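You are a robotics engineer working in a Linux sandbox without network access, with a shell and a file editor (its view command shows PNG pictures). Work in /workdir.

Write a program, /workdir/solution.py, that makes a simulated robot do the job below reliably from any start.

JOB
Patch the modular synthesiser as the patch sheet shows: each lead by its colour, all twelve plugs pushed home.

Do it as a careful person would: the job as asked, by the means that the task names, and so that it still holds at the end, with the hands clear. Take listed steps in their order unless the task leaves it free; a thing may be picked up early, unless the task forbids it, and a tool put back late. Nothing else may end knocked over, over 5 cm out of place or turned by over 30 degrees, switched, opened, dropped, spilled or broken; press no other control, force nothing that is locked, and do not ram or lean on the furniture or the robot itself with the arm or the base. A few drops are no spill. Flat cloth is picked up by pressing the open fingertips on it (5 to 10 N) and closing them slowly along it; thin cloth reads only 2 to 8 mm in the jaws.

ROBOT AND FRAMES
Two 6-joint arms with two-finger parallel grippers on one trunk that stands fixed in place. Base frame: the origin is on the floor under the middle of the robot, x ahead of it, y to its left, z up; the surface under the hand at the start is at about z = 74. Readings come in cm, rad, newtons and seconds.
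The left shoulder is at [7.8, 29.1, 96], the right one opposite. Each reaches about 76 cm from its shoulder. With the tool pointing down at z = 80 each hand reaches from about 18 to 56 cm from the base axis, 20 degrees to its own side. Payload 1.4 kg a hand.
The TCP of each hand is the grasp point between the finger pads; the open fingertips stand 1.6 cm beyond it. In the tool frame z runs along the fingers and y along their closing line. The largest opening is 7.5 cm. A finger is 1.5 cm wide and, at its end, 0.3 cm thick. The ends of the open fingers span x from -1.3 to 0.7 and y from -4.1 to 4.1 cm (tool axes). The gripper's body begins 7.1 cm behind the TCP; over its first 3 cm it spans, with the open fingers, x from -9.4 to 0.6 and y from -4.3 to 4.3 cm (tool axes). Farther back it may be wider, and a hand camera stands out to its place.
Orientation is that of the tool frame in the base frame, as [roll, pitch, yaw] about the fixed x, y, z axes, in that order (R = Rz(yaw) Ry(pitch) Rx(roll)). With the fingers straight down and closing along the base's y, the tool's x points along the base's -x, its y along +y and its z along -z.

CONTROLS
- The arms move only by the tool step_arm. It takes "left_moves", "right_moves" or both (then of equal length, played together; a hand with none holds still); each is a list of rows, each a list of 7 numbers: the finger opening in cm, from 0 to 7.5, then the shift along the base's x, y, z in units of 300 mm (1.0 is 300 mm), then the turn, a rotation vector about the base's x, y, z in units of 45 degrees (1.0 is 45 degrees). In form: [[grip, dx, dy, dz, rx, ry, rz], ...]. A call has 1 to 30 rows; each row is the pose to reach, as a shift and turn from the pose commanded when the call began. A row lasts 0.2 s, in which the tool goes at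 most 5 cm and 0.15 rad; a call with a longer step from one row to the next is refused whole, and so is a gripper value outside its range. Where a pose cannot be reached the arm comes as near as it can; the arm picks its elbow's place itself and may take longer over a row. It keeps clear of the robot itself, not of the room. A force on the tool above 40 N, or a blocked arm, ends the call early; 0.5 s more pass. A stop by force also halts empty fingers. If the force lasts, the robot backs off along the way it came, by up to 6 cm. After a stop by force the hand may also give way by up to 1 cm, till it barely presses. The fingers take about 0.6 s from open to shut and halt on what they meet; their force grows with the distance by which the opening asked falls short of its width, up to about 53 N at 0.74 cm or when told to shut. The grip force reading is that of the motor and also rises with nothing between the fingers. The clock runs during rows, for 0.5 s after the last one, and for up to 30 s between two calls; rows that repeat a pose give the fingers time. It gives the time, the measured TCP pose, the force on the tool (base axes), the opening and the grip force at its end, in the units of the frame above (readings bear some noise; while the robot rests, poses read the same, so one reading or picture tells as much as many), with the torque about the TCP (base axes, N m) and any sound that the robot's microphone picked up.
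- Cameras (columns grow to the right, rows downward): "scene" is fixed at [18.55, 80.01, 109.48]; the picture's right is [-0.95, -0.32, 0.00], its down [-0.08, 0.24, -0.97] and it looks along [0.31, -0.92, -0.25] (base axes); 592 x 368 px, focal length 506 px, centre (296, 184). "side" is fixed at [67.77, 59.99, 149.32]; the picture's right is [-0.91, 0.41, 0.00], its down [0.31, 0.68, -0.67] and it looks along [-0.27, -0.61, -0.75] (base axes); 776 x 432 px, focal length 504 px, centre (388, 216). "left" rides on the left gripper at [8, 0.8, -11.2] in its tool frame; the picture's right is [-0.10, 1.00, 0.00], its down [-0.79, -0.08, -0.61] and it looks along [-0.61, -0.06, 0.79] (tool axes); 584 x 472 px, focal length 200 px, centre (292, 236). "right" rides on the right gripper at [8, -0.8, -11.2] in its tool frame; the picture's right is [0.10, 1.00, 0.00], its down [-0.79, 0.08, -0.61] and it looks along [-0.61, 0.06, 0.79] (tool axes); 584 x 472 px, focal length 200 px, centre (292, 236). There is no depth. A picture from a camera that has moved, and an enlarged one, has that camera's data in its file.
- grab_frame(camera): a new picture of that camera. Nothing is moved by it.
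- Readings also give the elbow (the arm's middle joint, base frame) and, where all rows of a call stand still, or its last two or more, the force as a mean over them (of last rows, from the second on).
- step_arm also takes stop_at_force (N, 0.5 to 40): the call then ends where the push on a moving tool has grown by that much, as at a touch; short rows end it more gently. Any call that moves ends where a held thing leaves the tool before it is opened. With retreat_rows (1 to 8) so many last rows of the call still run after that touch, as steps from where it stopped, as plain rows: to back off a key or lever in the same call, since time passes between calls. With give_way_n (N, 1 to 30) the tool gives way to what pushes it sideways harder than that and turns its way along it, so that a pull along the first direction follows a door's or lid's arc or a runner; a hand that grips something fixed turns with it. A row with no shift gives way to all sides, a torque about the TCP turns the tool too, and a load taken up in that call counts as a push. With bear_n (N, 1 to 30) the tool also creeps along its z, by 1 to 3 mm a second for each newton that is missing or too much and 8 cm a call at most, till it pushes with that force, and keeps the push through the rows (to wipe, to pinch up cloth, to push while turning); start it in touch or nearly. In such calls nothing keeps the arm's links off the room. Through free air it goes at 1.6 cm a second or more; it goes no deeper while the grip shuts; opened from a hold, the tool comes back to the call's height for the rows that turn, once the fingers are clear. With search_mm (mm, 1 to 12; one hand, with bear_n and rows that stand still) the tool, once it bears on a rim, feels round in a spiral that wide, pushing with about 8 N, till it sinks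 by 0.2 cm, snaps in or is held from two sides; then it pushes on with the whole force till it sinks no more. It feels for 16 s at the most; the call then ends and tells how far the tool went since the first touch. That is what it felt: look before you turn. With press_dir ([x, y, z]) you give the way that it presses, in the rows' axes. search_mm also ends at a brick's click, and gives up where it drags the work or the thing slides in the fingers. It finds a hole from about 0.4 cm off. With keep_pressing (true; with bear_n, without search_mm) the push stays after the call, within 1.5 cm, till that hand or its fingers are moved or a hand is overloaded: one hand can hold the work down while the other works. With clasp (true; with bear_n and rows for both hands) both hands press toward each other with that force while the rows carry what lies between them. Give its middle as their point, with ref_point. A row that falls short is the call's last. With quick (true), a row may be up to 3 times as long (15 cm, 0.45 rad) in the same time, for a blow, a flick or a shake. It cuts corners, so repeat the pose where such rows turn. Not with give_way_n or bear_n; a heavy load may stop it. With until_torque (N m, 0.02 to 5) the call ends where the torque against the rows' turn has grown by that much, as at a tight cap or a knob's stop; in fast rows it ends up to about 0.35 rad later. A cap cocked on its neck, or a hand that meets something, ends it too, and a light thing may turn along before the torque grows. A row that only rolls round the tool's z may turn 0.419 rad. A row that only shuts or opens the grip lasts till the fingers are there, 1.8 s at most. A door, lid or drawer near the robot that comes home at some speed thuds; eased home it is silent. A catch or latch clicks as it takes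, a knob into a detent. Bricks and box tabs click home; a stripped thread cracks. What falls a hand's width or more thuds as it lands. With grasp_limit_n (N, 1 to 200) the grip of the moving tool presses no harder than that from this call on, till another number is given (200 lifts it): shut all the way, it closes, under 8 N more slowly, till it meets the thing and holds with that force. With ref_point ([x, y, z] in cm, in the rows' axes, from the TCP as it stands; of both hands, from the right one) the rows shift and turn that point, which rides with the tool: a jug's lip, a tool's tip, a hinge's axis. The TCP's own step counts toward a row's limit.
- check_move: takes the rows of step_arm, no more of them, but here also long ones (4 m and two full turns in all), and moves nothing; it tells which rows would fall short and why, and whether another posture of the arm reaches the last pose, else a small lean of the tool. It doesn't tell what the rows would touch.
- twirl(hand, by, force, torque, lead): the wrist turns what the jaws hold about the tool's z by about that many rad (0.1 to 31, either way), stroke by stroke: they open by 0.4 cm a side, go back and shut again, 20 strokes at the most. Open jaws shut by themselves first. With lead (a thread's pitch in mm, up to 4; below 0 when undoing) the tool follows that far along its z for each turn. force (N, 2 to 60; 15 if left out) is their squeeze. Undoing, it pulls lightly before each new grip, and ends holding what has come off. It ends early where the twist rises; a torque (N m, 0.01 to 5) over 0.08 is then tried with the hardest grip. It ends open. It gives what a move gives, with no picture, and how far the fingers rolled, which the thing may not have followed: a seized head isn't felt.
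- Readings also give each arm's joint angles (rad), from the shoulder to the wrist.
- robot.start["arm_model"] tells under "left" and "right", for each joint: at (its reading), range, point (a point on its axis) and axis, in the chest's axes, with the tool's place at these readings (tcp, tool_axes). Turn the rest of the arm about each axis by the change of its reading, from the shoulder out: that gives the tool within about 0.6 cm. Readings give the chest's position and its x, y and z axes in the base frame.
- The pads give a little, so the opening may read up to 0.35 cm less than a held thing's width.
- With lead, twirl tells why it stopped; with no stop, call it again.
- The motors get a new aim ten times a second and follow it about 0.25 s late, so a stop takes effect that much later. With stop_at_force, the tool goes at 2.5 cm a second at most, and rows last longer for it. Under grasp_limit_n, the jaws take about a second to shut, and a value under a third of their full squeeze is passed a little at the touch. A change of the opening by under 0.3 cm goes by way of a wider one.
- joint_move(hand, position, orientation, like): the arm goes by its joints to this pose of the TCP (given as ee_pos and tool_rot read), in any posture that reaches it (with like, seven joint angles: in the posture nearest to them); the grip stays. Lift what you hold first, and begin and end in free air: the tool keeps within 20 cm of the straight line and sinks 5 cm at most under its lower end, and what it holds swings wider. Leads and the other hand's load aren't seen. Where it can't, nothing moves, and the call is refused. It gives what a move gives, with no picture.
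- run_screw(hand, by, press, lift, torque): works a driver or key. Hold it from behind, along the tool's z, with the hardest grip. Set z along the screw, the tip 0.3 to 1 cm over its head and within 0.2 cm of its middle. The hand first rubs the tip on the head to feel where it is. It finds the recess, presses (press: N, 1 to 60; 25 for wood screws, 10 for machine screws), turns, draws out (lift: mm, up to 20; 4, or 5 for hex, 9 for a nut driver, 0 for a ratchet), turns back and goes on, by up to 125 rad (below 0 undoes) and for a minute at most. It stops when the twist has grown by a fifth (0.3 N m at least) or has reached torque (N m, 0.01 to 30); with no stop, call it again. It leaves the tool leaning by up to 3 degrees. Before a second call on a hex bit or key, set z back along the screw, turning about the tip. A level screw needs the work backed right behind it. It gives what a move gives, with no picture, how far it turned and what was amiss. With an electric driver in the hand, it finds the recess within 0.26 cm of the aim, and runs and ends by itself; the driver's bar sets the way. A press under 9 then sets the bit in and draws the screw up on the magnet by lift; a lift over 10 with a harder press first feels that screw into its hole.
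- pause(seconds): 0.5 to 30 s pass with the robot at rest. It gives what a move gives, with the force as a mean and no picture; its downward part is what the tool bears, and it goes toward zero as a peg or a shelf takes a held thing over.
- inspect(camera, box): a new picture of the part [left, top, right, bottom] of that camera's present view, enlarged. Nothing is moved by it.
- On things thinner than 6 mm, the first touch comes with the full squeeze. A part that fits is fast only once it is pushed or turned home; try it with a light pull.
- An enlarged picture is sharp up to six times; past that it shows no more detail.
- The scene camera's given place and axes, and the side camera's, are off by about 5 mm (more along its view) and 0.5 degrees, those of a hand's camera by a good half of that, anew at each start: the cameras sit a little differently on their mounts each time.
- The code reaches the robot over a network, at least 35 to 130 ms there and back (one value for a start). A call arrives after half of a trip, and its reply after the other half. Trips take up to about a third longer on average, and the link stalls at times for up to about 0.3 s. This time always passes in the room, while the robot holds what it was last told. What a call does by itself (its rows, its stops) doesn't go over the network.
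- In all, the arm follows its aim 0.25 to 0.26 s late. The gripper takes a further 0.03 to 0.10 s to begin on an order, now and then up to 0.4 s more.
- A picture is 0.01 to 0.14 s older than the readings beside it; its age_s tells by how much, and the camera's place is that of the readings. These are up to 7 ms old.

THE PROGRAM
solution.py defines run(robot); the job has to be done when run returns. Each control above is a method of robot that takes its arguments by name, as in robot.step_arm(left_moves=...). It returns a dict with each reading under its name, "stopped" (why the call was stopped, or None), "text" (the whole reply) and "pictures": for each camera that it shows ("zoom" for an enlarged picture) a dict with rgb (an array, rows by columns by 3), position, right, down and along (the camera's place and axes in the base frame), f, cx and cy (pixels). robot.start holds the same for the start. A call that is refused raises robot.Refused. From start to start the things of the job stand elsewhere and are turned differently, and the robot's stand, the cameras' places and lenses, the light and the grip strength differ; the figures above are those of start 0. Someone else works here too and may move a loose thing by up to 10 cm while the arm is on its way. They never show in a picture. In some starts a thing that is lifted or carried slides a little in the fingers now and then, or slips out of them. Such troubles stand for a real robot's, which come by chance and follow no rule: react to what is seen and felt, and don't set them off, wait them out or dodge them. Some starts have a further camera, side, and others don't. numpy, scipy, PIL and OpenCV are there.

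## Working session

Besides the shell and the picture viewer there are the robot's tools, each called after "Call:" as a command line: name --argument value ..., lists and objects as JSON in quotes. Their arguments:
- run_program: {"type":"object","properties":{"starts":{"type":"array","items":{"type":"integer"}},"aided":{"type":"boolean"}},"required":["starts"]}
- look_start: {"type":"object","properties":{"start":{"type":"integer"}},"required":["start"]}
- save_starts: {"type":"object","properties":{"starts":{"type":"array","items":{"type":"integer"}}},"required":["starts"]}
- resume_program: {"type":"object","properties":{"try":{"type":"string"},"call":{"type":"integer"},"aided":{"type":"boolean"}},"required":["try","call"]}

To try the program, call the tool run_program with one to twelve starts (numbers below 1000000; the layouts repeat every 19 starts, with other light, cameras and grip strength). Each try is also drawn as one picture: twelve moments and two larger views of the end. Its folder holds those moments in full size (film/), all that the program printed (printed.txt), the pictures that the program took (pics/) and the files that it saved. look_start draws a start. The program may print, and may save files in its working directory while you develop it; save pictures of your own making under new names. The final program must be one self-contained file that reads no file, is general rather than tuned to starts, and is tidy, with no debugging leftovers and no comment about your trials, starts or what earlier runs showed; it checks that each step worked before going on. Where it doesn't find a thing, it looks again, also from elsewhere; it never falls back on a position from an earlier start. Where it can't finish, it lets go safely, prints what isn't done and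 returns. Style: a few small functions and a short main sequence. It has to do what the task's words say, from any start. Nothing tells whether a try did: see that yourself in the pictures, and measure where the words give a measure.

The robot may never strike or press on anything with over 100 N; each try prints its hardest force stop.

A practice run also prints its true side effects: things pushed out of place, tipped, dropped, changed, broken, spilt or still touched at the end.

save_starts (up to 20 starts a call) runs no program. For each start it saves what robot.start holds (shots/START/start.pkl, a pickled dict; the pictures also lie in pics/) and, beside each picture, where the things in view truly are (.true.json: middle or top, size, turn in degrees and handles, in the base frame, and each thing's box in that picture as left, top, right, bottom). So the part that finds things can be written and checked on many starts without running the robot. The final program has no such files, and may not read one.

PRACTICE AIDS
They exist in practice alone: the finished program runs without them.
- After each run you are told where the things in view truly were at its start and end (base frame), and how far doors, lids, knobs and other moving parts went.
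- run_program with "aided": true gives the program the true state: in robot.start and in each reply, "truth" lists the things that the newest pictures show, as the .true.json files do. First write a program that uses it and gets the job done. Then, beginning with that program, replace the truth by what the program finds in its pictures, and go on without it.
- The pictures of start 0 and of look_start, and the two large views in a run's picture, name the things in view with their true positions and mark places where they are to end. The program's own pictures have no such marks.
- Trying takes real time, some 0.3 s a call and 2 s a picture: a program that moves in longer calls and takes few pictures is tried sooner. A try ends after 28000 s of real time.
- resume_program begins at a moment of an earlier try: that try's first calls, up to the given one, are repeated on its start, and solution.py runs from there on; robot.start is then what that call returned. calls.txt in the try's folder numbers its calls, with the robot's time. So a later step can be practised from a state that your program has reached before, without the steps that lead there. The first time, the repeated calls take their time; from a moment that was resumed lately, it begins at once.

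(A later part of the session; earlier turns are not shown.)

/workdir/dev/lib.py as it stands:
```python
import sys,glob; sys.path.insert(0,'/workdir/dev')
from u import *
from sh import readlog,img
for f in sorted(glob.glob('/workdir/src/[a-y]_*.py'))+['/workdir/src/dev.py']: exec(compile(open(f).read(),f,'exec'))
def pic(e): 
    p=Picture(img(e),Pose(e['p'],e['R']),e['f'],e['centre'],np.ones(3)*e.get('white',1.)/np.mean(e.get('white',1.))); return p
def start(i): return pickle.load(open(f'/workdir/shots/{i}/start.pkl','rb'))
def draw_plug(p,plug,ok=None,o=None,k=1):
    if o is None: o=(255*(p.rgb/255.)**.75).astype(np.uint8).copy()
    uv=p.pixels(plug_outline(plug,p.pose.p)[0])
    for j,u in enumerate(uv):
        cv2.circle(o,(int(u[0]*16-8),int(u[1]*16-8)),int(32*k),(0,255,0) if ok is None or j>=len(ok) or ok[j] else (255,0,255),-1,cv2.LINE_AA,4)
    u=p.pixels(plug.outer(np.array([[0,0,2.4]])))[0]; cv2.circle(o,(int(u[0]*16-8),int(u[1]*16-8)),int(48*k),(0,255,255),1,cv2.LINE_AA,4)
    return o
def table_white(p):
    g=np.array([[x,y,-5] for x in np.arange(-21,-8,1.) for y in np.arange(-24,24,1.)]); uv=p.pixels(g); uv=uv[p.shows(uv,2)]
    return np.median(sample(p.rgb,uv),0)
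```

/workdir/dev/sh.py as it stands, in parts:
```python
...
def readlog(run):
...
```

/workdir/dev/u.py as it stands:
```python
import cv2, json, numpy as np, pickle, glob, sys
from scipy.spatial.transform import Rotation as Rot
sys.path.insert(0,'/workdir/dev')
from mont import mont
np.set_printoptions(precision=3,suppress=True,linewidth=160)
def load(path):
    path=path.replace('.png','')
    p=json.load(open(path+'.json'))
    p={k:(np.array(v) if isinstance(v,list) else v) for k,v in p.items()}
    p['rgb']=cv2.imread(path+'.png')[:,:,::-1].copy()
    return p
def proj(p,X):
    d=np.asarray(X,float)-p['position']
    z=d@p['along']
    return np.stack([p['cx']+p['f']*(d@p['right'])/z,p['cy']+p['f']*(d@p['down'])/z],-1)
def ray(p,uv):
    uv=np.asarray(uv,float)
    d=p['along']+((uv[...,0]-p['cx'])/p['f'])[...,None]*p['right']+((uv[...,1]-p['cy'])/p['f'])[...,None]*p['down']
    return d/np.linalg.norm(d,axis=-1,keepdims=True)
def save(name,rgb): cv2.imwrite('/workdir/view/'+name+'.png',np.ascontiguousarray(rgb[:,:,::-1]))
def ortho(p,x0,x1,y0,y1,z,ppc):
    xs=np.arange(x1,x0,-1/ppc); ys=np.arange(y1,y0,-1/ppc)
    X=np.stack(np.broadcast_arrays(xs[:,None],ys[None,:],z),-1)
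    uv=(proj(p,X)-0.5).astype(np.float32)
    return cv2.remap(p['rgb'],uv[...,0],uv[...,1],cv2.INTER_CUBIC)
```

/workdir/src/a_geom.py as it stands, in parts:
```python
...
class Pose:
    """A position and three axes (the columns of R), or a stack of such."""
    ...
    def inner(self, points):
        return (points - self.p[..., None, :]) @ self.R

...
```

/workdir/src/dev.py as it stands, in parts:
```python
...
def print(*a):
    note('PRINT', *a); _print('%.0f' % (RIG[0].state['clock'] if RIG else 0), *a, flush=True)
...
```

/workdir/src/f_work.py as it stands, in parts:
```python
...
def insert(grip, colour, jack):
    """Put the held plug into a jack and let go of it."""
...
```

```bash
cd /workdir && cat src/f_work.py src/dev.py dev/e11.py dev/b.sh dev/ed.py dev/q.sh
```

```text
# ---------------------------------------------------------------- handling plugs

def choose_grip(rig, colour, plugs, jacks):
    """The best grip on one of the plugs, and which of the jacks it goes to; none if it is first laid down elsewhere."""
    def worth(grip, jack=None):
        if jack:
            detour = norm(grip.plug.p - JACKS[jack]) - min(norm(plug.p - JACKS[jack]) for plug in plugs)
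            crossed = grip.plug.R[1, 2] * (JACKS[jack][1] - np.mean([JACKS[other][1] for other in jacks])) < 0
            cost = 0.12 * detour + 1.5 * crossed
        else:
            cost = 2.1 - 0.3 * min(best_place(grip, colour)[1], 1)
        return (grip.merit - cost + 1.2 * (grip.arm is rig.busy) + 1.5 * min(elbow_room(rig, grip.plug, colour) - 1.4, 0)
                + rig.random.normal(0, 0.6 * rig.failures))

    choices = [(worth(grip, jack), grip, jack) for arm in rig.arms for jack in jacks
               for grip in inserting_grips(arm, plugs, jack) if grip]
    if max((merit for merit, _, _ in choices), default=0) < 3 or rig.failures > 1:
        choices += [(worth(grip), grip, None) for arm in rig.arms for plug in plugs for grip in carrying_grips(arm, plug)]
    for merit, grip, jack in sorted(choices, key=lambda c: -c[0])[:3]: note('  choice %.1f' % merit, grip.text, jack, grip.plug.p)  # DEV
    if not choices:
        raise Trouble(f"the {colour} plug can't be gripped where it lies")
    return max(choices, key=lambda choice: choice[0])[1:]


def approach(grip):
    """Stop short of a plug with the jaws open, and look."""
    arm = grip.arm
    if not arm.looks:
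        survey(arm.rig, np.array(list(JACKS.values())) + Z, np.array([-14, grip.plug.p[1] / 2, 24]), [arm])
    arm.opening = grip.opening
    go(arm, close_view(grip), stand=stand_behind(grip.plug))
    arm.look()


def take(grip, plug):
    """Close the jaws on a plug, whose pose may differ a little from the grip's. Tips that go low rest on the ground."""
    arm = grip.arm
    tool = aligned(grip.plug, plug) @ grip.plug.inverse() @ grip.tool
    tips = tool.outer(gripper_spheres(arm.hand, grip.opening)[:TIPS, :3])
    arm.settle(tool.shifted(1.5 * grip.back), 0.25, 3)
    if (tips[:, 2] - ground_under(tips)).min() < 0.15:
        way = arm.leading(arm.joints_for(tool.shifted(np.outer([1, 0.5, 0, 0, 0], grip.back))))
        arm.play(way + np.outer([0, 0, 0.3, 1, 1], arm.pushing_aim(tool, 3) - arm.joints_for(tool)))
        note('settle', 'P', (tool.outer(FINGERTIP[None]) - arm.pose().outer(FINGERTIP[None]))[0], np.degrees(arm.pose().twist_to(tool)[:3]))  # DEV
    else:
        arm.settle(tool, 0.2, 2)
    width = arm.set_opening(0)
    note('width', width, (tool.outer(FINGERTIP[None]) - arm.pose().outer(FINGERTIP[None]))[0])  # DEV
    watch(arm.rig, plug.p, 7, 'took')  # DEV
    arm.grip = grip
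    if abs(width - grip.width) > 0.27:
        release(arm, 4 * grip.back)
        raise Trouble("the jaws didn't close on the plug alone")


def release(arm, away):
    arm.set_opening(OPEN)
    arm.grip = None
    arm.move(within_reach(arm, arm.pose(), away))


def pick_up(rig, colour, plugs, jacks):
    """Lift one of a lead's loose plugs; gives the grip and the jack, as choose_grip does."""
    for leeway in (1, 1.7, 2.4):
        grip, jack = choose_grip(rig, colour, plugs, jacks)
        approach(grip)
        plug = locate_plug(grip.arm, colour, grip.plug, seen_before=True)
        if not plug:
            break
        report(rig, colour, 'close', plug)  # DEV
        if norm(plug.p - grip.plug.p) < 1 + 0.8 * leeway and norm(plug.R[:, 2] - grip.plug.R[:, 2]) < 0.17 * leeway:
            take(grip, plug)
            grip.arm.move(within_reach(grip.arm, grip.arm.pose(), 4 * grip.back))
            return grip, jack
        plugs = [plug]
    raise Trouble(f"the {colour} plug isn't where it was seen")


def trail(arm, length, goal, pin):
    """Lift a whole lead clear of the synth, set its end down, and draw it out along `pin` toward the tool pose `goal`."""
    here, top = arm.pose(), length + 15
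    rise = np.array([min(here.p[0], 12), here.p[1], top]) - here.p
    way = [here.shifted(share * rise) for share in (0.25, 0.5, 1)]
    way += [goal.shifted(height * Z - share * (length + 3) * pin)
            for share, height in ((1, top - goal.p[2]), (1, length + 2), (0.45, 0.8 * length), (0.1, 0.35 * length))]
    way = [tipped_to_reach(arm, tool) for tool in way]
    arm.follow(way[:4], speed=3)
    watch(arm.rig, arm.pose().p - 15 * Z, 25, 'hang')  # DEV
    arm.follow(way[4:], speed=2.5)
    watch(arm.rig, goal.p - 10 * pin, 25, 'trail')  # DEV


def tether(rig, colour):
    """For a lead with one plug in: the place and the length within which its other plug must stay."""
    return next(((JACKS[jack] + 3 * Z, LEADS[colour][1] - 2) for jack in rig.jacks_of(colour)), None)


def lay_down(grip, colour):
    """Lay the held plug where it can be taken again for inserting."""
    arm, limit, (place, merit) = grip.arm, tether(grip.arm.rig, colour), best_place(grip, colour)
    if merit < -15:
        raise Trouble(f"there is no place to lay the {colour} plug")
    tool = place @ grip.held.inverse()
    if not limit:
        trail(arm, LEADS[colour][1], tool, place.R[:, 2])
    go(arm, within_reach(arm, tool, 2.5 * Z), tether=limit)
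    arm.settle(tool.shifted(0.1 * Z), 0.2, 2)
    release(arm, 5 * Z)
    watch(arm.rig, place.p, 20, 'laid')  # DEV


def hover_over(grip, colour, jack):
    """Carry the held plug over a jack and see how it sits in the jaws; gives its pose when home."""
    arm, rig = grip.arm, grip.arm.rig
    home = best_seat(arm, grip.held, jack)[0]
    for height in (4, 8, 6):
        tool = home @ grip.held.inverse()
        go(arm, tool.shifted(max(4.5, height - arm.camera(tool).p[2]) * Z), tether=tether(rig, colour))
        if arm.look()[1]:
            break
    else:
        raise Trouble(f"{jack} isn't in view")
    plug = arm.pose() @ grip.held
    covariance = held_spread(arm.pose(), plug)
    fit = fit_plug(arm.zoom(plug.p, 2.8), colour, plug, covariance, BESIDE_JAWS)
    if fit.shows(6):
        grip.held, covariance = arm.pose().inverse() @ fit.plug, 2 * fit.covariance + spread(0.01, 0.05)
    report(rig, colour, 'in hand' if fit.shows(6) else 'NOT SEEN in hand', fit.plug)  # DEV
    arm.move(aligned(fit.plug, home).shifted(2.5 * Z) @ grip.held.inverse())
    plug = fit_from_side(rig, colour, arm.pose() @ grip.held, covariance)
    report(rig, colour, 'from side', plug)  # DEV
    grip.held = arm.pose().inverse() @ plug
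    note('held phi %.0f' % np.degrees(np.arctan2(grip.held.R[0, 2], grip.held.R[2, 2])), grip.held.inner(FINGERTIP[None])[0])  # DEV
    if abs(arm.width() - grip.width) > 0.3:
        raise Trouble(f"the {colour} plug has slipped in the jaws")
    return leaned(grip, aligned(plug, home), jack)


def leaned(grip, home, jack):
    """A held plug's pose in a jack, leaned about its tip as far as is needed to keep the hand off the table."""
    angles, tip = np.linspace(-0.28, 0.28, 15), Pose(TIP, np.eye(3))
    leans = Pose(0 * Z, turn(np.outer(angles, grip.held.R[1])))
    homes = home @ tip @ leans @ tip.inverse()
    gaps = clearances(grip.arm, homes @ grip.held.inverse(), spare=jack)[:, TIPS:].min(1)
    best = np.argmax(np.minimum(gaps, 0.5) - abs(angles))
    note('lean %.0f gap %.2f (%.2f)' % (np.degrees(angles[best]), gaps[best], gaps[7]))  # DEV
    if gaps[best] < -0.1:
        raise Trouble("the plug has turned in the jaws")
    return homes[best]


def pin_offset(arm, home):
    """Where the held plug's tip is, from its place when the plug is at `home`."""
    return ((arm.pose() @ arm.grip.held).outer(TIP[None]) - home.outer(TIP[None]))[0]


def enter(arm, home):
    """Rub the held plug's pin in a zigzag over the jack in which it is to be at `home`; tells whether it went in."""
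    tool, bias = home @ arm.grip.held.inverse(), np.zeros(3)
    ahead = unit(tool.R[:, 2] * [1, 1, 0])
    zigzag = (np.outer(np.linspace(-0.45, 0.63, 19), ahead)
              + np.outer(0.8 * np.sin(np.arange(19) * np.pi / 3), np.cross(Z, ahead)))
    way = np.vstack([zigzag[0] + 1.55 * Z, zigzag[0] + 1.35 * Z, zigzag + 1.3 * Z])
    push = np.outer(np.minimum(np.arange(len(way)) / 2, 1), arm.pushing_aim(tool, 3) - arm.joints_for(tool))
    F = np.stack([ahead, np.cross(Z, ahead), Z])  # DEV
    for k in range(3):
        if k:
            arm.move(tool.shifted(bias + zigzag[0] + 2.5 * Z))
        arm.settle(tool.shifted(bias + zigzag[0] + 1.8 * Z), 0.2, 2)
        arm.play(arm.leading(arm.joints_for(tool.shifted(bias + way))) + push)
        rubbed = pin_offset(arm, home)
        arm.steer([arm.pushing_aim(replace(tool, p=arm.pose().p - 0.2 * Z), 9)], 1.5, 1)
        note('  CYCLE', k, F @ rubbed, F @ pin_offset(arm, home))  # DEV
        if pin_offset(arm, home)[2] < 0.72:
            return True
        bias += 0.6 * (0.45 * ahead - rubbed) * [1, 1, 0]
    return False


def push_home(arm, tool, force):
    """Push the held plug down its jack; tells whether it snapped in."""
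    snaps = arm.rig.snaps
    tool = replace(tool, p=np.r_[arm.pose().p[:2], tool.p[2] + 0.25])
    arm.steer([arm.pushing_aim(tool, force)], speed=3, hold=2)
    note('  pushed', arm.pose().p - tool.p + 0.25 * Z, arm.rig.state[arm.hand + '_ft_force'], arm.rig.snaps - snaps)  # DEV
    arm.steer([arm.pushing_aim(replace(tool, p=arm.pose().p), 1)])
    return arm.rig.snaps > snaps


def leave_plug(arm):
    release(arm, -6 * unit(arm.pose().R[:, 2] * [1, 1, 0.7]))


def insert(grip, colour, jack):
    """Put the held plug into a jack and let go of it."""
    arm, rig = grip.arm, grip.arm.rig
    snaps = rig.snaps
    for _ in range(2):
        home = hover_over(grip, colour, jack)
        tool = home @ grip.held.inverse()
        if enter(arm, home):
            rig.seated[jack] = colour
            push_home(arm, tool, 20)
            leave_plug(arm)
            watch(rig, JACKS[jack] + [-4, 0, 2], 14, 'left')  # DEV
            report(rig, colour, 'SEATED ' + jack, home)  # DEV
            if rig.snaps == snaps:
                press_again(rig, jack, 0.5)
            return
        arm.move(tool.shifted(4 * Z))
    raise Trouble(f"the {colour} plug doesn't enter {jack}")


def press_again(rig, jack, height):
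    """Take hold of a plug that stands `height` above home in its jack, and push it home."""
    plug = home_pose(jack).shifted(height * Z)
    grips = [grip for arm in rig.arms for grip in inserting_grips(arm, [plug], jack, spare=jack) if grip]
    if not grips:
        raise Trouble(f"the plug in {jack} can't be reached")
    grip = max(grips, key=lambda grip: grip.merit + 1.2 * (grip.arm is rig.busy))
    note('AGAIN', jack, grip.text)  # DEV
    approach(grip)
    take(grip, plug)
    grip.arm.grip = None
    push_home(grip.arm, grip.arm.pose().shifted(-height * Z), 28)
    leave_plug(grip.arm)


# ---------------------------------------------------------------- the job

def lies_behind(rig, colour, plugs):
    return not rig.jacks_of(colour) and any(plug.p[0] > 2 for plug in plugs)


def fetch(rig, colour):
    """Bring a lead to the synth's front if it lies behind; tells whether it was there already."""
    plugs = find_loose_plugs(rig, colour)
    if lies_behind(rig, colour, plugs):
        lay_down(pick_up(rig, colour, plugs, [])[0], colour)
    return not lies_behind(rig, colour, plugs)


def plug_in(rig, colour):
    """Plug in one more end of a lead, or lay it where that can be done; tells whether both ends are in."""
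    plugs = find_loose_plugs(rig, colour)
    free = [jack for jack in LEADS[colour][2:] if jack not in rig.seated]
    grip, jack = pick_up(rig, colour, plugs, [] if lies_behind(rig, colour, plugs) else free)
    if jack:
        insert(grip, colour, jack)
    else:
        lay_down(grip, colour)
    return len(rig.jacks_of(colour)) == 2


def let_go(rig, colour):
    """After trouble: lay down what is held and open the jaws; after more, see that the synth is where it was."""
    arm = rig.busy
    if arm and arm.grip and arm.width() > 0.2:
        with suppress(Trouble, rig.robot.Refused):
            lay_down(arm.grip, colour)
    if arm and arm.opening < OPEN:
        with suppress(Trouble, rig.robot.Refused):
            release(arm, 3 * Z - 3 * arm.pose().R[:, 2])
    if rig.failures == 2:
        with suppress(Trouble, rig.robot.Refused):
            find_synth(rig)


def attempt(step, rig, colour, *arguments):
    """What a step gives, or None if it ran into trouble."""
    try:
        result = step(rig, *arguments)
        rig.failures = 0
        return result
    except (Trouble, rig.robot.Refused) as trouble:
        print(f"{colour}: {trouble}")
        watch(rig, np.array([-6, 0, 0]), 25, 'trouble')  # DEV
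        rig.failures += 1
        let_go(rig, colour)
        return None


def persist(step, rig, colour):
    """Repeat a step on a lead till it is done, but give up after four failures in a row."""
    for _ in range(8):
        note('=====', step.__name__, colour, len(rig.jacks_of(colour)))  # DEV
        if attempt(step, rig, colour, colour) or rig.failures > 3:
            break
    rig.failures = 0


def gather(rig):
    """Bring all leads to the front while no plugged lead stands in the way."""
    for colour in LEADS:
        if len(rig.lying[colour]) < 20:
            persist(fetch, rig, colour)


def patch(rig):
    for colour in LEADS:
        if len(rig.jacks_of(colour)) < 2:
            persist(plug_in, rig, colour)


def check(rig):
    """Look at every plug, and press on those that stand high; gives the jacks that were not in order."""
    faulty = [jack for _, _, *jacks in LEADS.values() for jack in jacks if jack not in rig.seated]
    for jack, height in plug_heights(rig).items():
        if height is None:
            del rig.seated[jack]
        elif height > LOOSE:
            attempt(press_again, rig, rig.seated[jack], jack, height)
        else:
            continue
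        faulty.append(jack)
    return faulty


def run(robot):
    rig = Rig(robot)
    RIG.append(rig)  # DEV
    for arm in rig.arms:
        park(arm)
    if not any(find_synth(rig) for _ in range(3)):
        return print("Nothing is patched: the synthesiser isn't in view.")
    gather(rig)
    faulty = list(JACKS)
    for _ in range(ROUNDS):
        patch(rig)
        with suppress(Trouble, robot.Refused):
            faulty = check(rig)
        if not faulty:
            break
    if rig.busy:
        park(rig.busy)
    print("Not sure to be home: " + ", ".join(faulty) if faulty else "All twelve plugs are home.")

import pickle, time as _time
np.set_printoptions(precision=2, suppress=True, linewidth=190)
LOG = [0]; RIG = []; TRUTH = {}; WATCH = True; LIMIT = 2000; T0 = _time.time()
def note(*a):
    with open('notes.txt', 'a') as f: _print('%6.1f' % (RIG[0].state['clock'] if RIG else 0), *a, file=f)
_print = print
def print(*a):
    note('PRINT', *a); _print('%.0f' % (RIG[0].state['clock'] if RIG else 0), *a, flush=True)
def dump(d):
    with open('log.pkl', 'ab') as f: pickle.dump(d, f)
def tapped(reply):
    TRUTH['now'] = reply.get('truth') or []
    if 'heard' in reply: note('HEARD in picture', reply['heard'])
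    return reply
def keep(cam, picture):
    if not RIG: return
    rig = RIG[0]; n = LOG[0]; LOG[0] += 1
    d = dict(kind='pic', n=n, cam=cam, tag=TRUTH.pop('tag', ''), rgb=cv2.imencode('.png', picture.rgb)[1], p=picture.pose.p, R=picture.pose.R, f=picture.f, centre=picture.centre, white=picture.white, truth=TRUTH.get('now'), clock=rig.state['clock'], seated=dict(rig.seated))
    for arm in rig.arms:
        if arm.hand == cam or (arm is rig.busy and cam not in HANDS):
            if rig.synth: d.update(hand=arm.hand, tool=(arm.pose().p, arm.pose().R), read=(arm.reading().p, arm.reading().R), opening=arm.opening, errors=arm.errors.copy(), doubt=arm.doubt.copy())
    if rig.synth: d.update(synth=(rig.synth.p, rig.synth.R))
    dump(d); note('pic', n, cam, d['tag'], 'real %d' % (_time.time() - T0))
def relog(picture, tag):
    if RIG: dump(dict(kind='re', n=LOG[0] - 1, tag=tag, p=picture.pose.p, R=picture.pose.R, white=picture.white))
    if tag == 'UNLOCATED': note(tag)
def fitlog(picture, colour, guess, prior, fit):
    plug = fit.plug
    if RIG: dump(dict(kind='fit', n=LOG[0] - 1, f=picture.f, colour=colour, guess=(guess.p, guess.R), prior=prior, plug=(plug.p, plug.R), cov=fit.covariance, ok=fit.fitting > .4))
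    note('  fit' if prior is not None else '  best', colour, '%.1f %.1f' % (fit.fitting[:6].sum(), fit.fitting.sum()), plug.p, plug.R[:, 2])
def watch(rig, at, radius, tag=''):
    if not WATCH or not rig.fixed: return
    TRUTH['tag'] = tag
    cam, v = rig.fixed
    if 'side' in rig.robot.start['pictures'] and radius > 5:
        cam = 'side'; v = Picture.of(rig.robot.start['pictures'][cam]); v.pose = rig.synth.inverse() @ v.pose
    rig.photograph(cam, v, np.array(at, float), radius)
def report(rig, colour, tag, plug):
    T = [(rig.synth.inner(np.array([t['centre']]))[0], t.get('tilt')) for t in TRUTH.get('now') or [] if t['name'] == colour + ' plug']
    t = min(T, key=lambda t: norm(t[0] - plug.p), default=None)
    note(tag, colour, plug.p, plug.R[:, 2], *(('| err', plug.p - t[0], 'tilt %.0f/%s' % (np.degrees(np.arccos(min(1, abs(plug.R[2, 2])))), t[1])) if t else ()))
def played(arm, n):
    s = arm.rig.state
    if s['clock'] > LIMIT: raise SystemExit
    if s['stopped']: note('STOP', s['stopped'][:150])
    if 'heard' in s: note('HEARD', s['heard'])
    off = (arm.aim - arm.joints()) / SLACK
    if abs(off).max() > 2.5: note('  lag', off.round(1), s[arm.hand + '_ft_force'])
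    dump(dict(kind='move', clock=s['clock'], hand=arm.hand, n=n, aim=arm.aim, q=arm.joints(), F=s[arm.hand + '_ft_force'], width=arm.width(), text=s['text'][:300] if s['stopped'] else ''))
LIMIT = 420
def run(robot):
    rig = Rig(robot); RIG.append(rig)
    for arm in rig.arms: park(arm)
    find_synth(rig)
    gather(rig)
    print('gathered', {c: len(p) for c, p in rig.lying.items()})
#!/bin/bash
# build an experiment: library + dev helpers + experiment
cd /workdir; cat src/[a-y]_*.py src/dev.py "$@" > solution.py; python3 -m py_compile solution.py
def edit(path, *pairs):
    path='/workdir/src/'+path if '/' not in path else path
    s=open(path).read()
    for a,b in pairs:
        if isinstance(a,tuple):
            i=s.index(a[0]); j=s.index(a[1],i+1) if a[1] else len(s); s=s[:i]+b+s[j:]
        else:
            assert a in s,(path,a); s=s.replace(a,b)
    open(path,'w').write(s)
#!/bin/bash
# q.sh RUN [from to] : short notes
V="-e starts -e panel -e pic.[0-9] -e .fit. -e best -e settle -e survey -e rest -e HEARD -e DIRECT -e SYNTH $V" W=${W:-120} bash dev/p.sh "$@" | awk '/ choice /{if (c++) next} !/ choice /{c=0} {print}' | sed -e 's/  */ /g' -e 's/\[ /[/g' -e 's/ \]/]/g' -e 's/the arm was blocked.*/blocked/' -e 's/stopped in row//'
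```

```bash
cd /workdir && ls; ls runs 2>/dev/null | head -30; cat dev/last.py; cat dev/takes.py; cat dev/p.sh; cat dev/multi.py
```

```text
__pycache__
dev
notes.txt
old
pics
runs
shots
solution.py
src
start0
view
002_start1
003_start0
004_start0
005_start0
005_start19
006_start0
007_start0
008_start0
008_start105
008_start20
008_start46
009_start0
010_start0
010_start2
010_start5
010_start9
011_start0
011_start2
011_start5
011_start9
012_start0
012_start2
012_start3
012_start5
012_start7
012_start9
013_start0
013_start3
013_start5
013_start7
# last located front survey of each run
import sys; sys.path.insert(0,'/workdir/dev')
exec(open('/workdir/dev/lib.py').read())
ims=[];names=[]
for d in sorted(glob.glob(f'/workdir/runs/{sys.argv[1]}*')):
    L=readlog(d.split('/')[-1]); T=float(sys.argv[2]) if len(sys.argv)>2 else 1e9
    e=[e for e in L if e['tag']=='located' and e['p'][2]>18 and e['p'][0]<-8 and e['clock']<T][-1]; p=pic(e)
    G=grid(np.arange(10,-27,-.125),np.arange(32,-32,-.125),[-4.7]).reshape(296,512,3)
    o=sample(p.rgb,p.pixels(G.reshape(-1,3)).reshape(296,512,2)); ims.append((255*(o/255.)**.7).astype(np.uint8)); names.append(d[-3:]+' %.0f'%e['clock'])
save('a',mont(ims,3,1,names))
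#!/usr/bin/env python3
# takes.py RUNPREFIX : one line per take (all=1 for easy ones as well)
import sys,glob,re
def sq(s): return re.sub(r'\[ ','[',re.sub(r' \]',']',re.sub(' +',' ',s))).strip()
for d in sorted(glob.glob(f'/workdir/runs/{sys.argv[1]}*')):
    L=open(d+'/notes.txt').read().split('\n'); ch=None; loc='';pic=None
    for i,l in enumerate(L):
        t=l[:7].strip(); b=l[7:]
        if b.startswith('  choice') and not L[i-1][7:].startswith('  choice'): ch=sq(b)[7:]; loc=''; st=[]
        if b.startswith('AGAIN'): ch=sq(b); loc=''; st=[]
        if b.startswith('UNLOC'): loc+='U'
        if b.startswith('panel'): loc+='p'
        if b.startswith('close'): cl=sq(b).split('] ')[0][6:]+']'
        if b.startswith('settle') and ch: st.append(sq(b)[9:].split('] ')[0]+']')
        if b.startswith('STOP') and ch: st.append('STOP')
        if ch and (b.startswith('width') or b.startswith('PRINT')):
            m=re.search(r'pic (\d+)',L[i+1] if b.startswith('width') else L[i+1])
            rear=float(re.search(r'\[(\S+)',ch).group(1))>2 if '[' in ch else 0
            ok=b.startswith('width') and abs(float(b.split()[1])-(.45 if 'NECK' in ch else 1.1))<.27
            if rear or not ok or len(sys.argv)>2: print(d[-2:],t,'#'+(m.group(1) if m else ''),re.sub(r'^\S+ | None|fault0.00 | m-?\d\.\d','',ch),loc,' '.join(st[-2:]),'=>',sq(b)[-28:])
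            ch=None
#!/bin/bash
# p.sh RUN [from to] : filtered print
awk -v a=${2:-0} -v b=${3:-9999} '{t=$1+0; if ($1 ~ /^[0-9.]+$/) last=t; if (last>=a && last<=b) print}' runs/$1*/notes.txt | grep -v -e ' guess ' -e ' way cost' -e '  lag' $V | cut -c1-${W:-160}
#!/usr/bin/env python3
# multi.py RUNPREFIX start:idx ... montage over runs
import sys; sys.path.insert(0,'/workdir/dev')
exec(open('/workdir/dev/lib.py').read())
C={}; ims=[]; names=[]
for a in sys.argv[2:]:
    s,ii=a.split(':')
    L=C.setdefault(s,None) or readlog(f'{sys.argv[1]}_start{s}'); C[s]=L
    for i in map(int,ii.split(',')):
        p=pic(L[i]); o=(255*(p.rgb/255.)**.7).astype(np.uint8).copy()
        for f in L[i]['fits'][-1:]: draw_plug(p,Pose(*f['plug']),f['ok'],o,1.2)
        o=cv2.resize(o,None,fx=584/o.shape[1],fy=584/o.shape[1],interpolation=cv2.INTER_AREA)
        ims.append(o); names.append(f"{s}:{i} {L[i]['tag']} {L[i]['clock']:.0f}s")
n=len(ims); cols=min(n,2 if n==4 else 3 if n<=6 else 4 if n<=12 else 5 if n<=20 else 6)
save('a',mont(ims,cols,min(1,1700/584/cols),names))
```

```bash
cd /workdir && cat dev/lib.py | head -60; cat > dev/t70.py <<'EOF'
# tool position at 'hang' and 'trail' vs. plan, and where the plugs ended
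import sys,re; sys.path.insert(0,'/workdir/dev')
exec(open('/workdir/dev/lib.py').read())
np.set_printoptions(precision=1,suppress=True,linewidth=200)
for d in sorted(glob.glob(f'/workdir/runs/{sys.argv[1]}*')):
    L=readlog(d.split('/')[-1]); N=open(d+'/notes.txt').read().split('\n')
    for e in L:
        if e['tag'] in('hang','trail','laid'):
            S=Pose(*e['synth'])
            if e['tag']=='hang':
                pl=[l for l in N if l[7:].startswith('place') and float(l[:7])<e['clock']][-1]
                col=[l for l in N if '=====' in l and float(l[:7])<e['clock']][-1].split()[3]
                print(d[-2:],col,re.sub(' +',' ',pl))
            T=[S.inner(np.array([t['centre']]))[0] for t in e['truth'] or [] if t['name']==col+' plug']
            print('    ',e['tag'],'%.0f'%e['clock'],e['tool'][0],*T)
EOF
python3 dev/t70.py 017 | head -100
```

```text
import sys,glob; sys.path.insert(0,'/workdir/dev')
from u import *
from sh import readlog,img
for f in sorted(glob.glob('/workdir/src/[a-y]_*.py'))+['/workdir/src/dev.py']: exec(compile(open(f).read(),f,'exec'))
def pic(e): 
    p=Picture(img(e),Pose(e['p'],e['R']),e['f'],e['centre'],np.ones(3)*e.get('white',1.)/np.mean(e.get('white',1.))); return p
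def start(i): return pickle.load(open(f'/workdir/shots/{i}/start.pkl','rb'))
def draw_plug(p,plug,ok=None,o=None,k=1):
    if o is None: o=(255*(p.rgb/255.)**.75).astype(np.uint8).copy()
    uv=p.pixels(plug_outline(plug,p.pose.p)[0])
    for j,u in enumerate(uv):
        cv2.circle(o,(int(u[0]*16-8),int(u[1]*16-8)),int(32*k),(0,255,0) if ok is None or j>=len(ok) or ok[j] else (255,0,255),-1,cv2.LINE_AA,4)
    u=p.pixels(plug.outer(np.array([[0,0,2.4]])))[0]; cv2.circle(o,(int(u[0]*16-8),int(u[1]*16-8)),int(48*k),(0,255,255),1,cv2.LINE_AA,4)
    return o
def table_white(p):
    g=np.array([[x,y,-5] for x in np.arange(-21,-8,1.) for y in np.arange(-24,24,1.)]); uv=p.pixels(g); uv=uv[p.shows(uv,2)]
    return np.median(sample(p.rgb,uv),0)
0 76 orange  94.4 place [-12. 7. -4.4] [0.14 0.99 0. ] 2.9
0      hang 102 [-15.6 -20.   36.4]
0      trail 108 [-12.7   2.4   5.1]
0      laid 113 [-12.2   4.6   2.3]
0 77 orange  43.9 place [-16. 23. -4.4] [0. 1. 0.] 1.6
0      hang 51 [-15.6  -1.2  37.2]
0      trail 56 [-16.   21.5   4.7]
0      laid 65 [-15.9  24.1   1.9]
0 77 green  136.7 place [-12. 23. -4.4] [0. 1. 0.] 2.2
0      hang 144 [-11.9  -3.1  38.8] [-12.6  -4.6  37.8] [-17.9 -17.1  16.5]
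0      trail 150 [-12.   21.4   5.3] [-12.5  19.9   4.4] [-12.7  -6.8  -4.2]
0      laid 158 [-12.   24.    1.6] [-12.3  22.6  -4.2] [-12.3  -5.7  -4.4]
0 78 orange  31.8 place [-10. 21. -4.4] [0.14 0.99 0. ] 0.8
0      hang 41 [-15.3  -4.7  35.7]
0      trail 45 [-10.6  17.3   4.2]
0      laid 52 [-9.7 19.7  2. ]
0 78 green  75.1 place [-10. 9. -4.4] [0.14 0.99 0. ] 2.1
0      hang 83 [-15.4 -17.3  38.2] [-14.2 -17.1  37.2] [-21.7 -25.8  15.3]
0      trail 89 [-10.1   6.    5.4] [-9.2  6.5  4.3] [-17.6 -18.9  -4.2]
0      laid 95 [-9.8  8.6  2. ] [-9.1  9.1 -4.4] [-17.6 -17.6  -4.2]
0 81 orange  34.9 place [-12. 21. -4.4] [0.14 0.99 0. ] 2.0
0      hang 42 [-15.8  -6.7  37.1]
0      trail 48 [-12.5  15.9   4.8]
0      laid 54 [-12.6  18.5   1.7]
0 81 green  109.5 place [-12. -23. -4.4] [ 0. -1. -0.] 3.5
0      hang 116 [-11.7   3.2  38.8] [-5.8  9.9 14.9] [-11.7   4.6  37.8]
0      trail 122 [-11.9 -21.4   5.5] [-9.4  6.3 -4.2] [-12.5 -20.2   4.3]
0      laid 127 [-12.1 -23.6   1.8] [-9.   5.1 -4.4] [-12.6 -22.7  -4.2]
0 82 orange  117.0 place [-16. -23. -4.4] [ 0. -1. -0.] 3.9
0      hang 124 [-16.6   1.5  37. ]
0      trail 129 [-16.  -20.7   4.7]
0      laid 135 [-15.8 -23.1   1.9]
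0 82 green  202.3 place [-12. -23. -4.4] [ 0. -1. -0.] 2.4
0      hang 210 [-14.1   5.2  37.7] [-20.1  10.6  14.7] [-12.8   5.2  35.9]
0      trail 216 [-12.2 -19.    5.5] [-19.    4.6  -4.3] [-12.  -20.2   3.9]
0      laid 222 [-12.1 -21.9   1.8] [-19.    3.4  -4.3] [-11.7 -23.3  -4.3]
0 83 orange  25.3 place [-13. 7. -4.4] [0.14 0.99 0. ] 2.3
0      hang 33 [-16.6 -17.9  36.9]
0      trail 38 [-13.3   4.5   4.6]
0      laid 44 [-12.7   6.8   2. ]
0 83 green  67.4 place [-12. 11. -4.4] [0. 1. 0.] 2.0
0      hang 74 [-12.  -15.3  38.9] [-11.5 -16.6  37.9] [-18.4 -27.5  16.4]
0      trail 79 [-12.    8.8   5.2] [-11.3   7.5   4. ] [-14.5 -18.8  -4.4]
0      laid 85 [-12.1  11.7   2.1] [-10.8  10.2  -4.4] [-14.2 -17.8  -4.3]
0 85 orange  34.9 place [-16. 11. -4.4] [0. 1. 0.] 2.1
0      hang 43 [-15.8 -13.7  37.5]
0      trail 48 [-15.9   9.4   4.2]
0      laid 53 [-16.1  11.7   2.1]
0 85 green  94.7 place [-12. -23. -4.4] [ 0. -1. -0.] 3.7
0      hang 102 [-11.7   3.3  38.4] [-12.4   9.5  13.1] [-11.2   4.8  37.1]
0      trail 108 [-12.1 -20.7   5.7] [-18.9   5.9  -4.4] [-12.  -19.5   4.3]
0      laid 115 [-12.4 -23.6   1.6] [-18.2   4.9  -4.3] [-11.9 -22.4  -4.3]
0 86 orange  32.4 place [-16. -23. -4.4] [ 0. -1. -0.] 3.9
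0      hang 40 [-15.9   1.3  37.2]
0      trail 44 [-16.  -21.1   4.8]
0      laid 50 [-16.1 -23.7   2.1]
0 86 green  80.5 place [-12. -23. -4.4] [ 0. -1. -0.] 3.7
0      hang 87 [-11.8   3.3  38.4] [-14.8  12.4  14. ] [-12.1   4.8  37.2]
0      trail 92 [-12.1 -21.3   6.1] [-13.8   6.5  -4.2] [-12.  -20.    4.9]
0      laid 99 [-12.1 -23.9   2.2] [-12.7   5.7  -4.4] [-11.3 -22.5  -4.4]
0 89 orange  29.3 place [-11. 15. -4.4] [0.14 0.99 0. ] 0.1
0      hang 36 [-16.5  -8.9  35.9]
0      trail 41 [-11.2  12.4   4.8]
0      laid 46 [-11.2  15.    1.9]
0 89 green  67.9 place [-10. 23. -4.4] [0.14 0.99 0. ] -1.9
0      hang 76 [-15.7  -3.7  38.1] [-15.1  -4.4  37. ] [-19.5  -5.7  14.5]
0      trail 81 [-10.6  19.6   5.2] [-10.8  19.9   4.2] [-22.5  -3.4  -4.4]
0      laid 86 [-10.1  22.6   2. ] [-10.5  22.7  -4.4] [-21.8  -2.8  -4.4]
0 91 green  171.9 place [-16. -23. -4.4] [-0.14 -0.99 -0. ] 3.2
0      hang 179 [-12.2   6.4  38.8] [-20.1  13.9  15.8] [-12.4   3.7  37.1]
0      trail 184 [-15.2 -17.8   5.3] [-18.8   5.4  -4.4] [-15.6 -20.6   4.3]
0      laid 190 [-16.  -20.4   1.8] [-18.7   4.8  -4.4] [-15.8 -23.1  -4.4]
0 92 orange  52.5 place [-16. 15. -4.4] [0. 1. 0.] 1.9
0      hang 60 [-16.   -9.5  37. ]
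0      trail 64 [-15.9  13.1   4.7]
0      laid 70 [-15.8  15.3   1.8]
0 92 green  97.6 place [-13. 11. -4.4] [0. 1. 0.] 2.6
0      hang 106 [-12.9 -15.2  38.8] [-12.  -17.6  38.6] [-11.5 -22.2  16.6]
0      trail 111 [-13.    8.9   5.6] [-12.5   7.5   5. ] [-13.3 -18.8  -4.2]
0      laid 116 [-13.1  11.6   1.9] [-12.7  10.3  -4.4] [-12.8 -17.6  -4.4]
0 94 green  156.5 place [-12. 9. -4.4] [0. 1. 0.] 3.6
0      hang 165 [-11.9 -17.   38.8] [-10.9 -17.8  37.6] [-15.  -30.1  16. ]
0      trail 170 [-11.7   7.4   5.5] [-11.1   7.    4.4] [ -9.9 -19.6  -4.2]
0      laid 176 [-12.1  10.1   1.5] [-11.5   9.5  -4.4] [ -9.  -18.4  -4.4]
```

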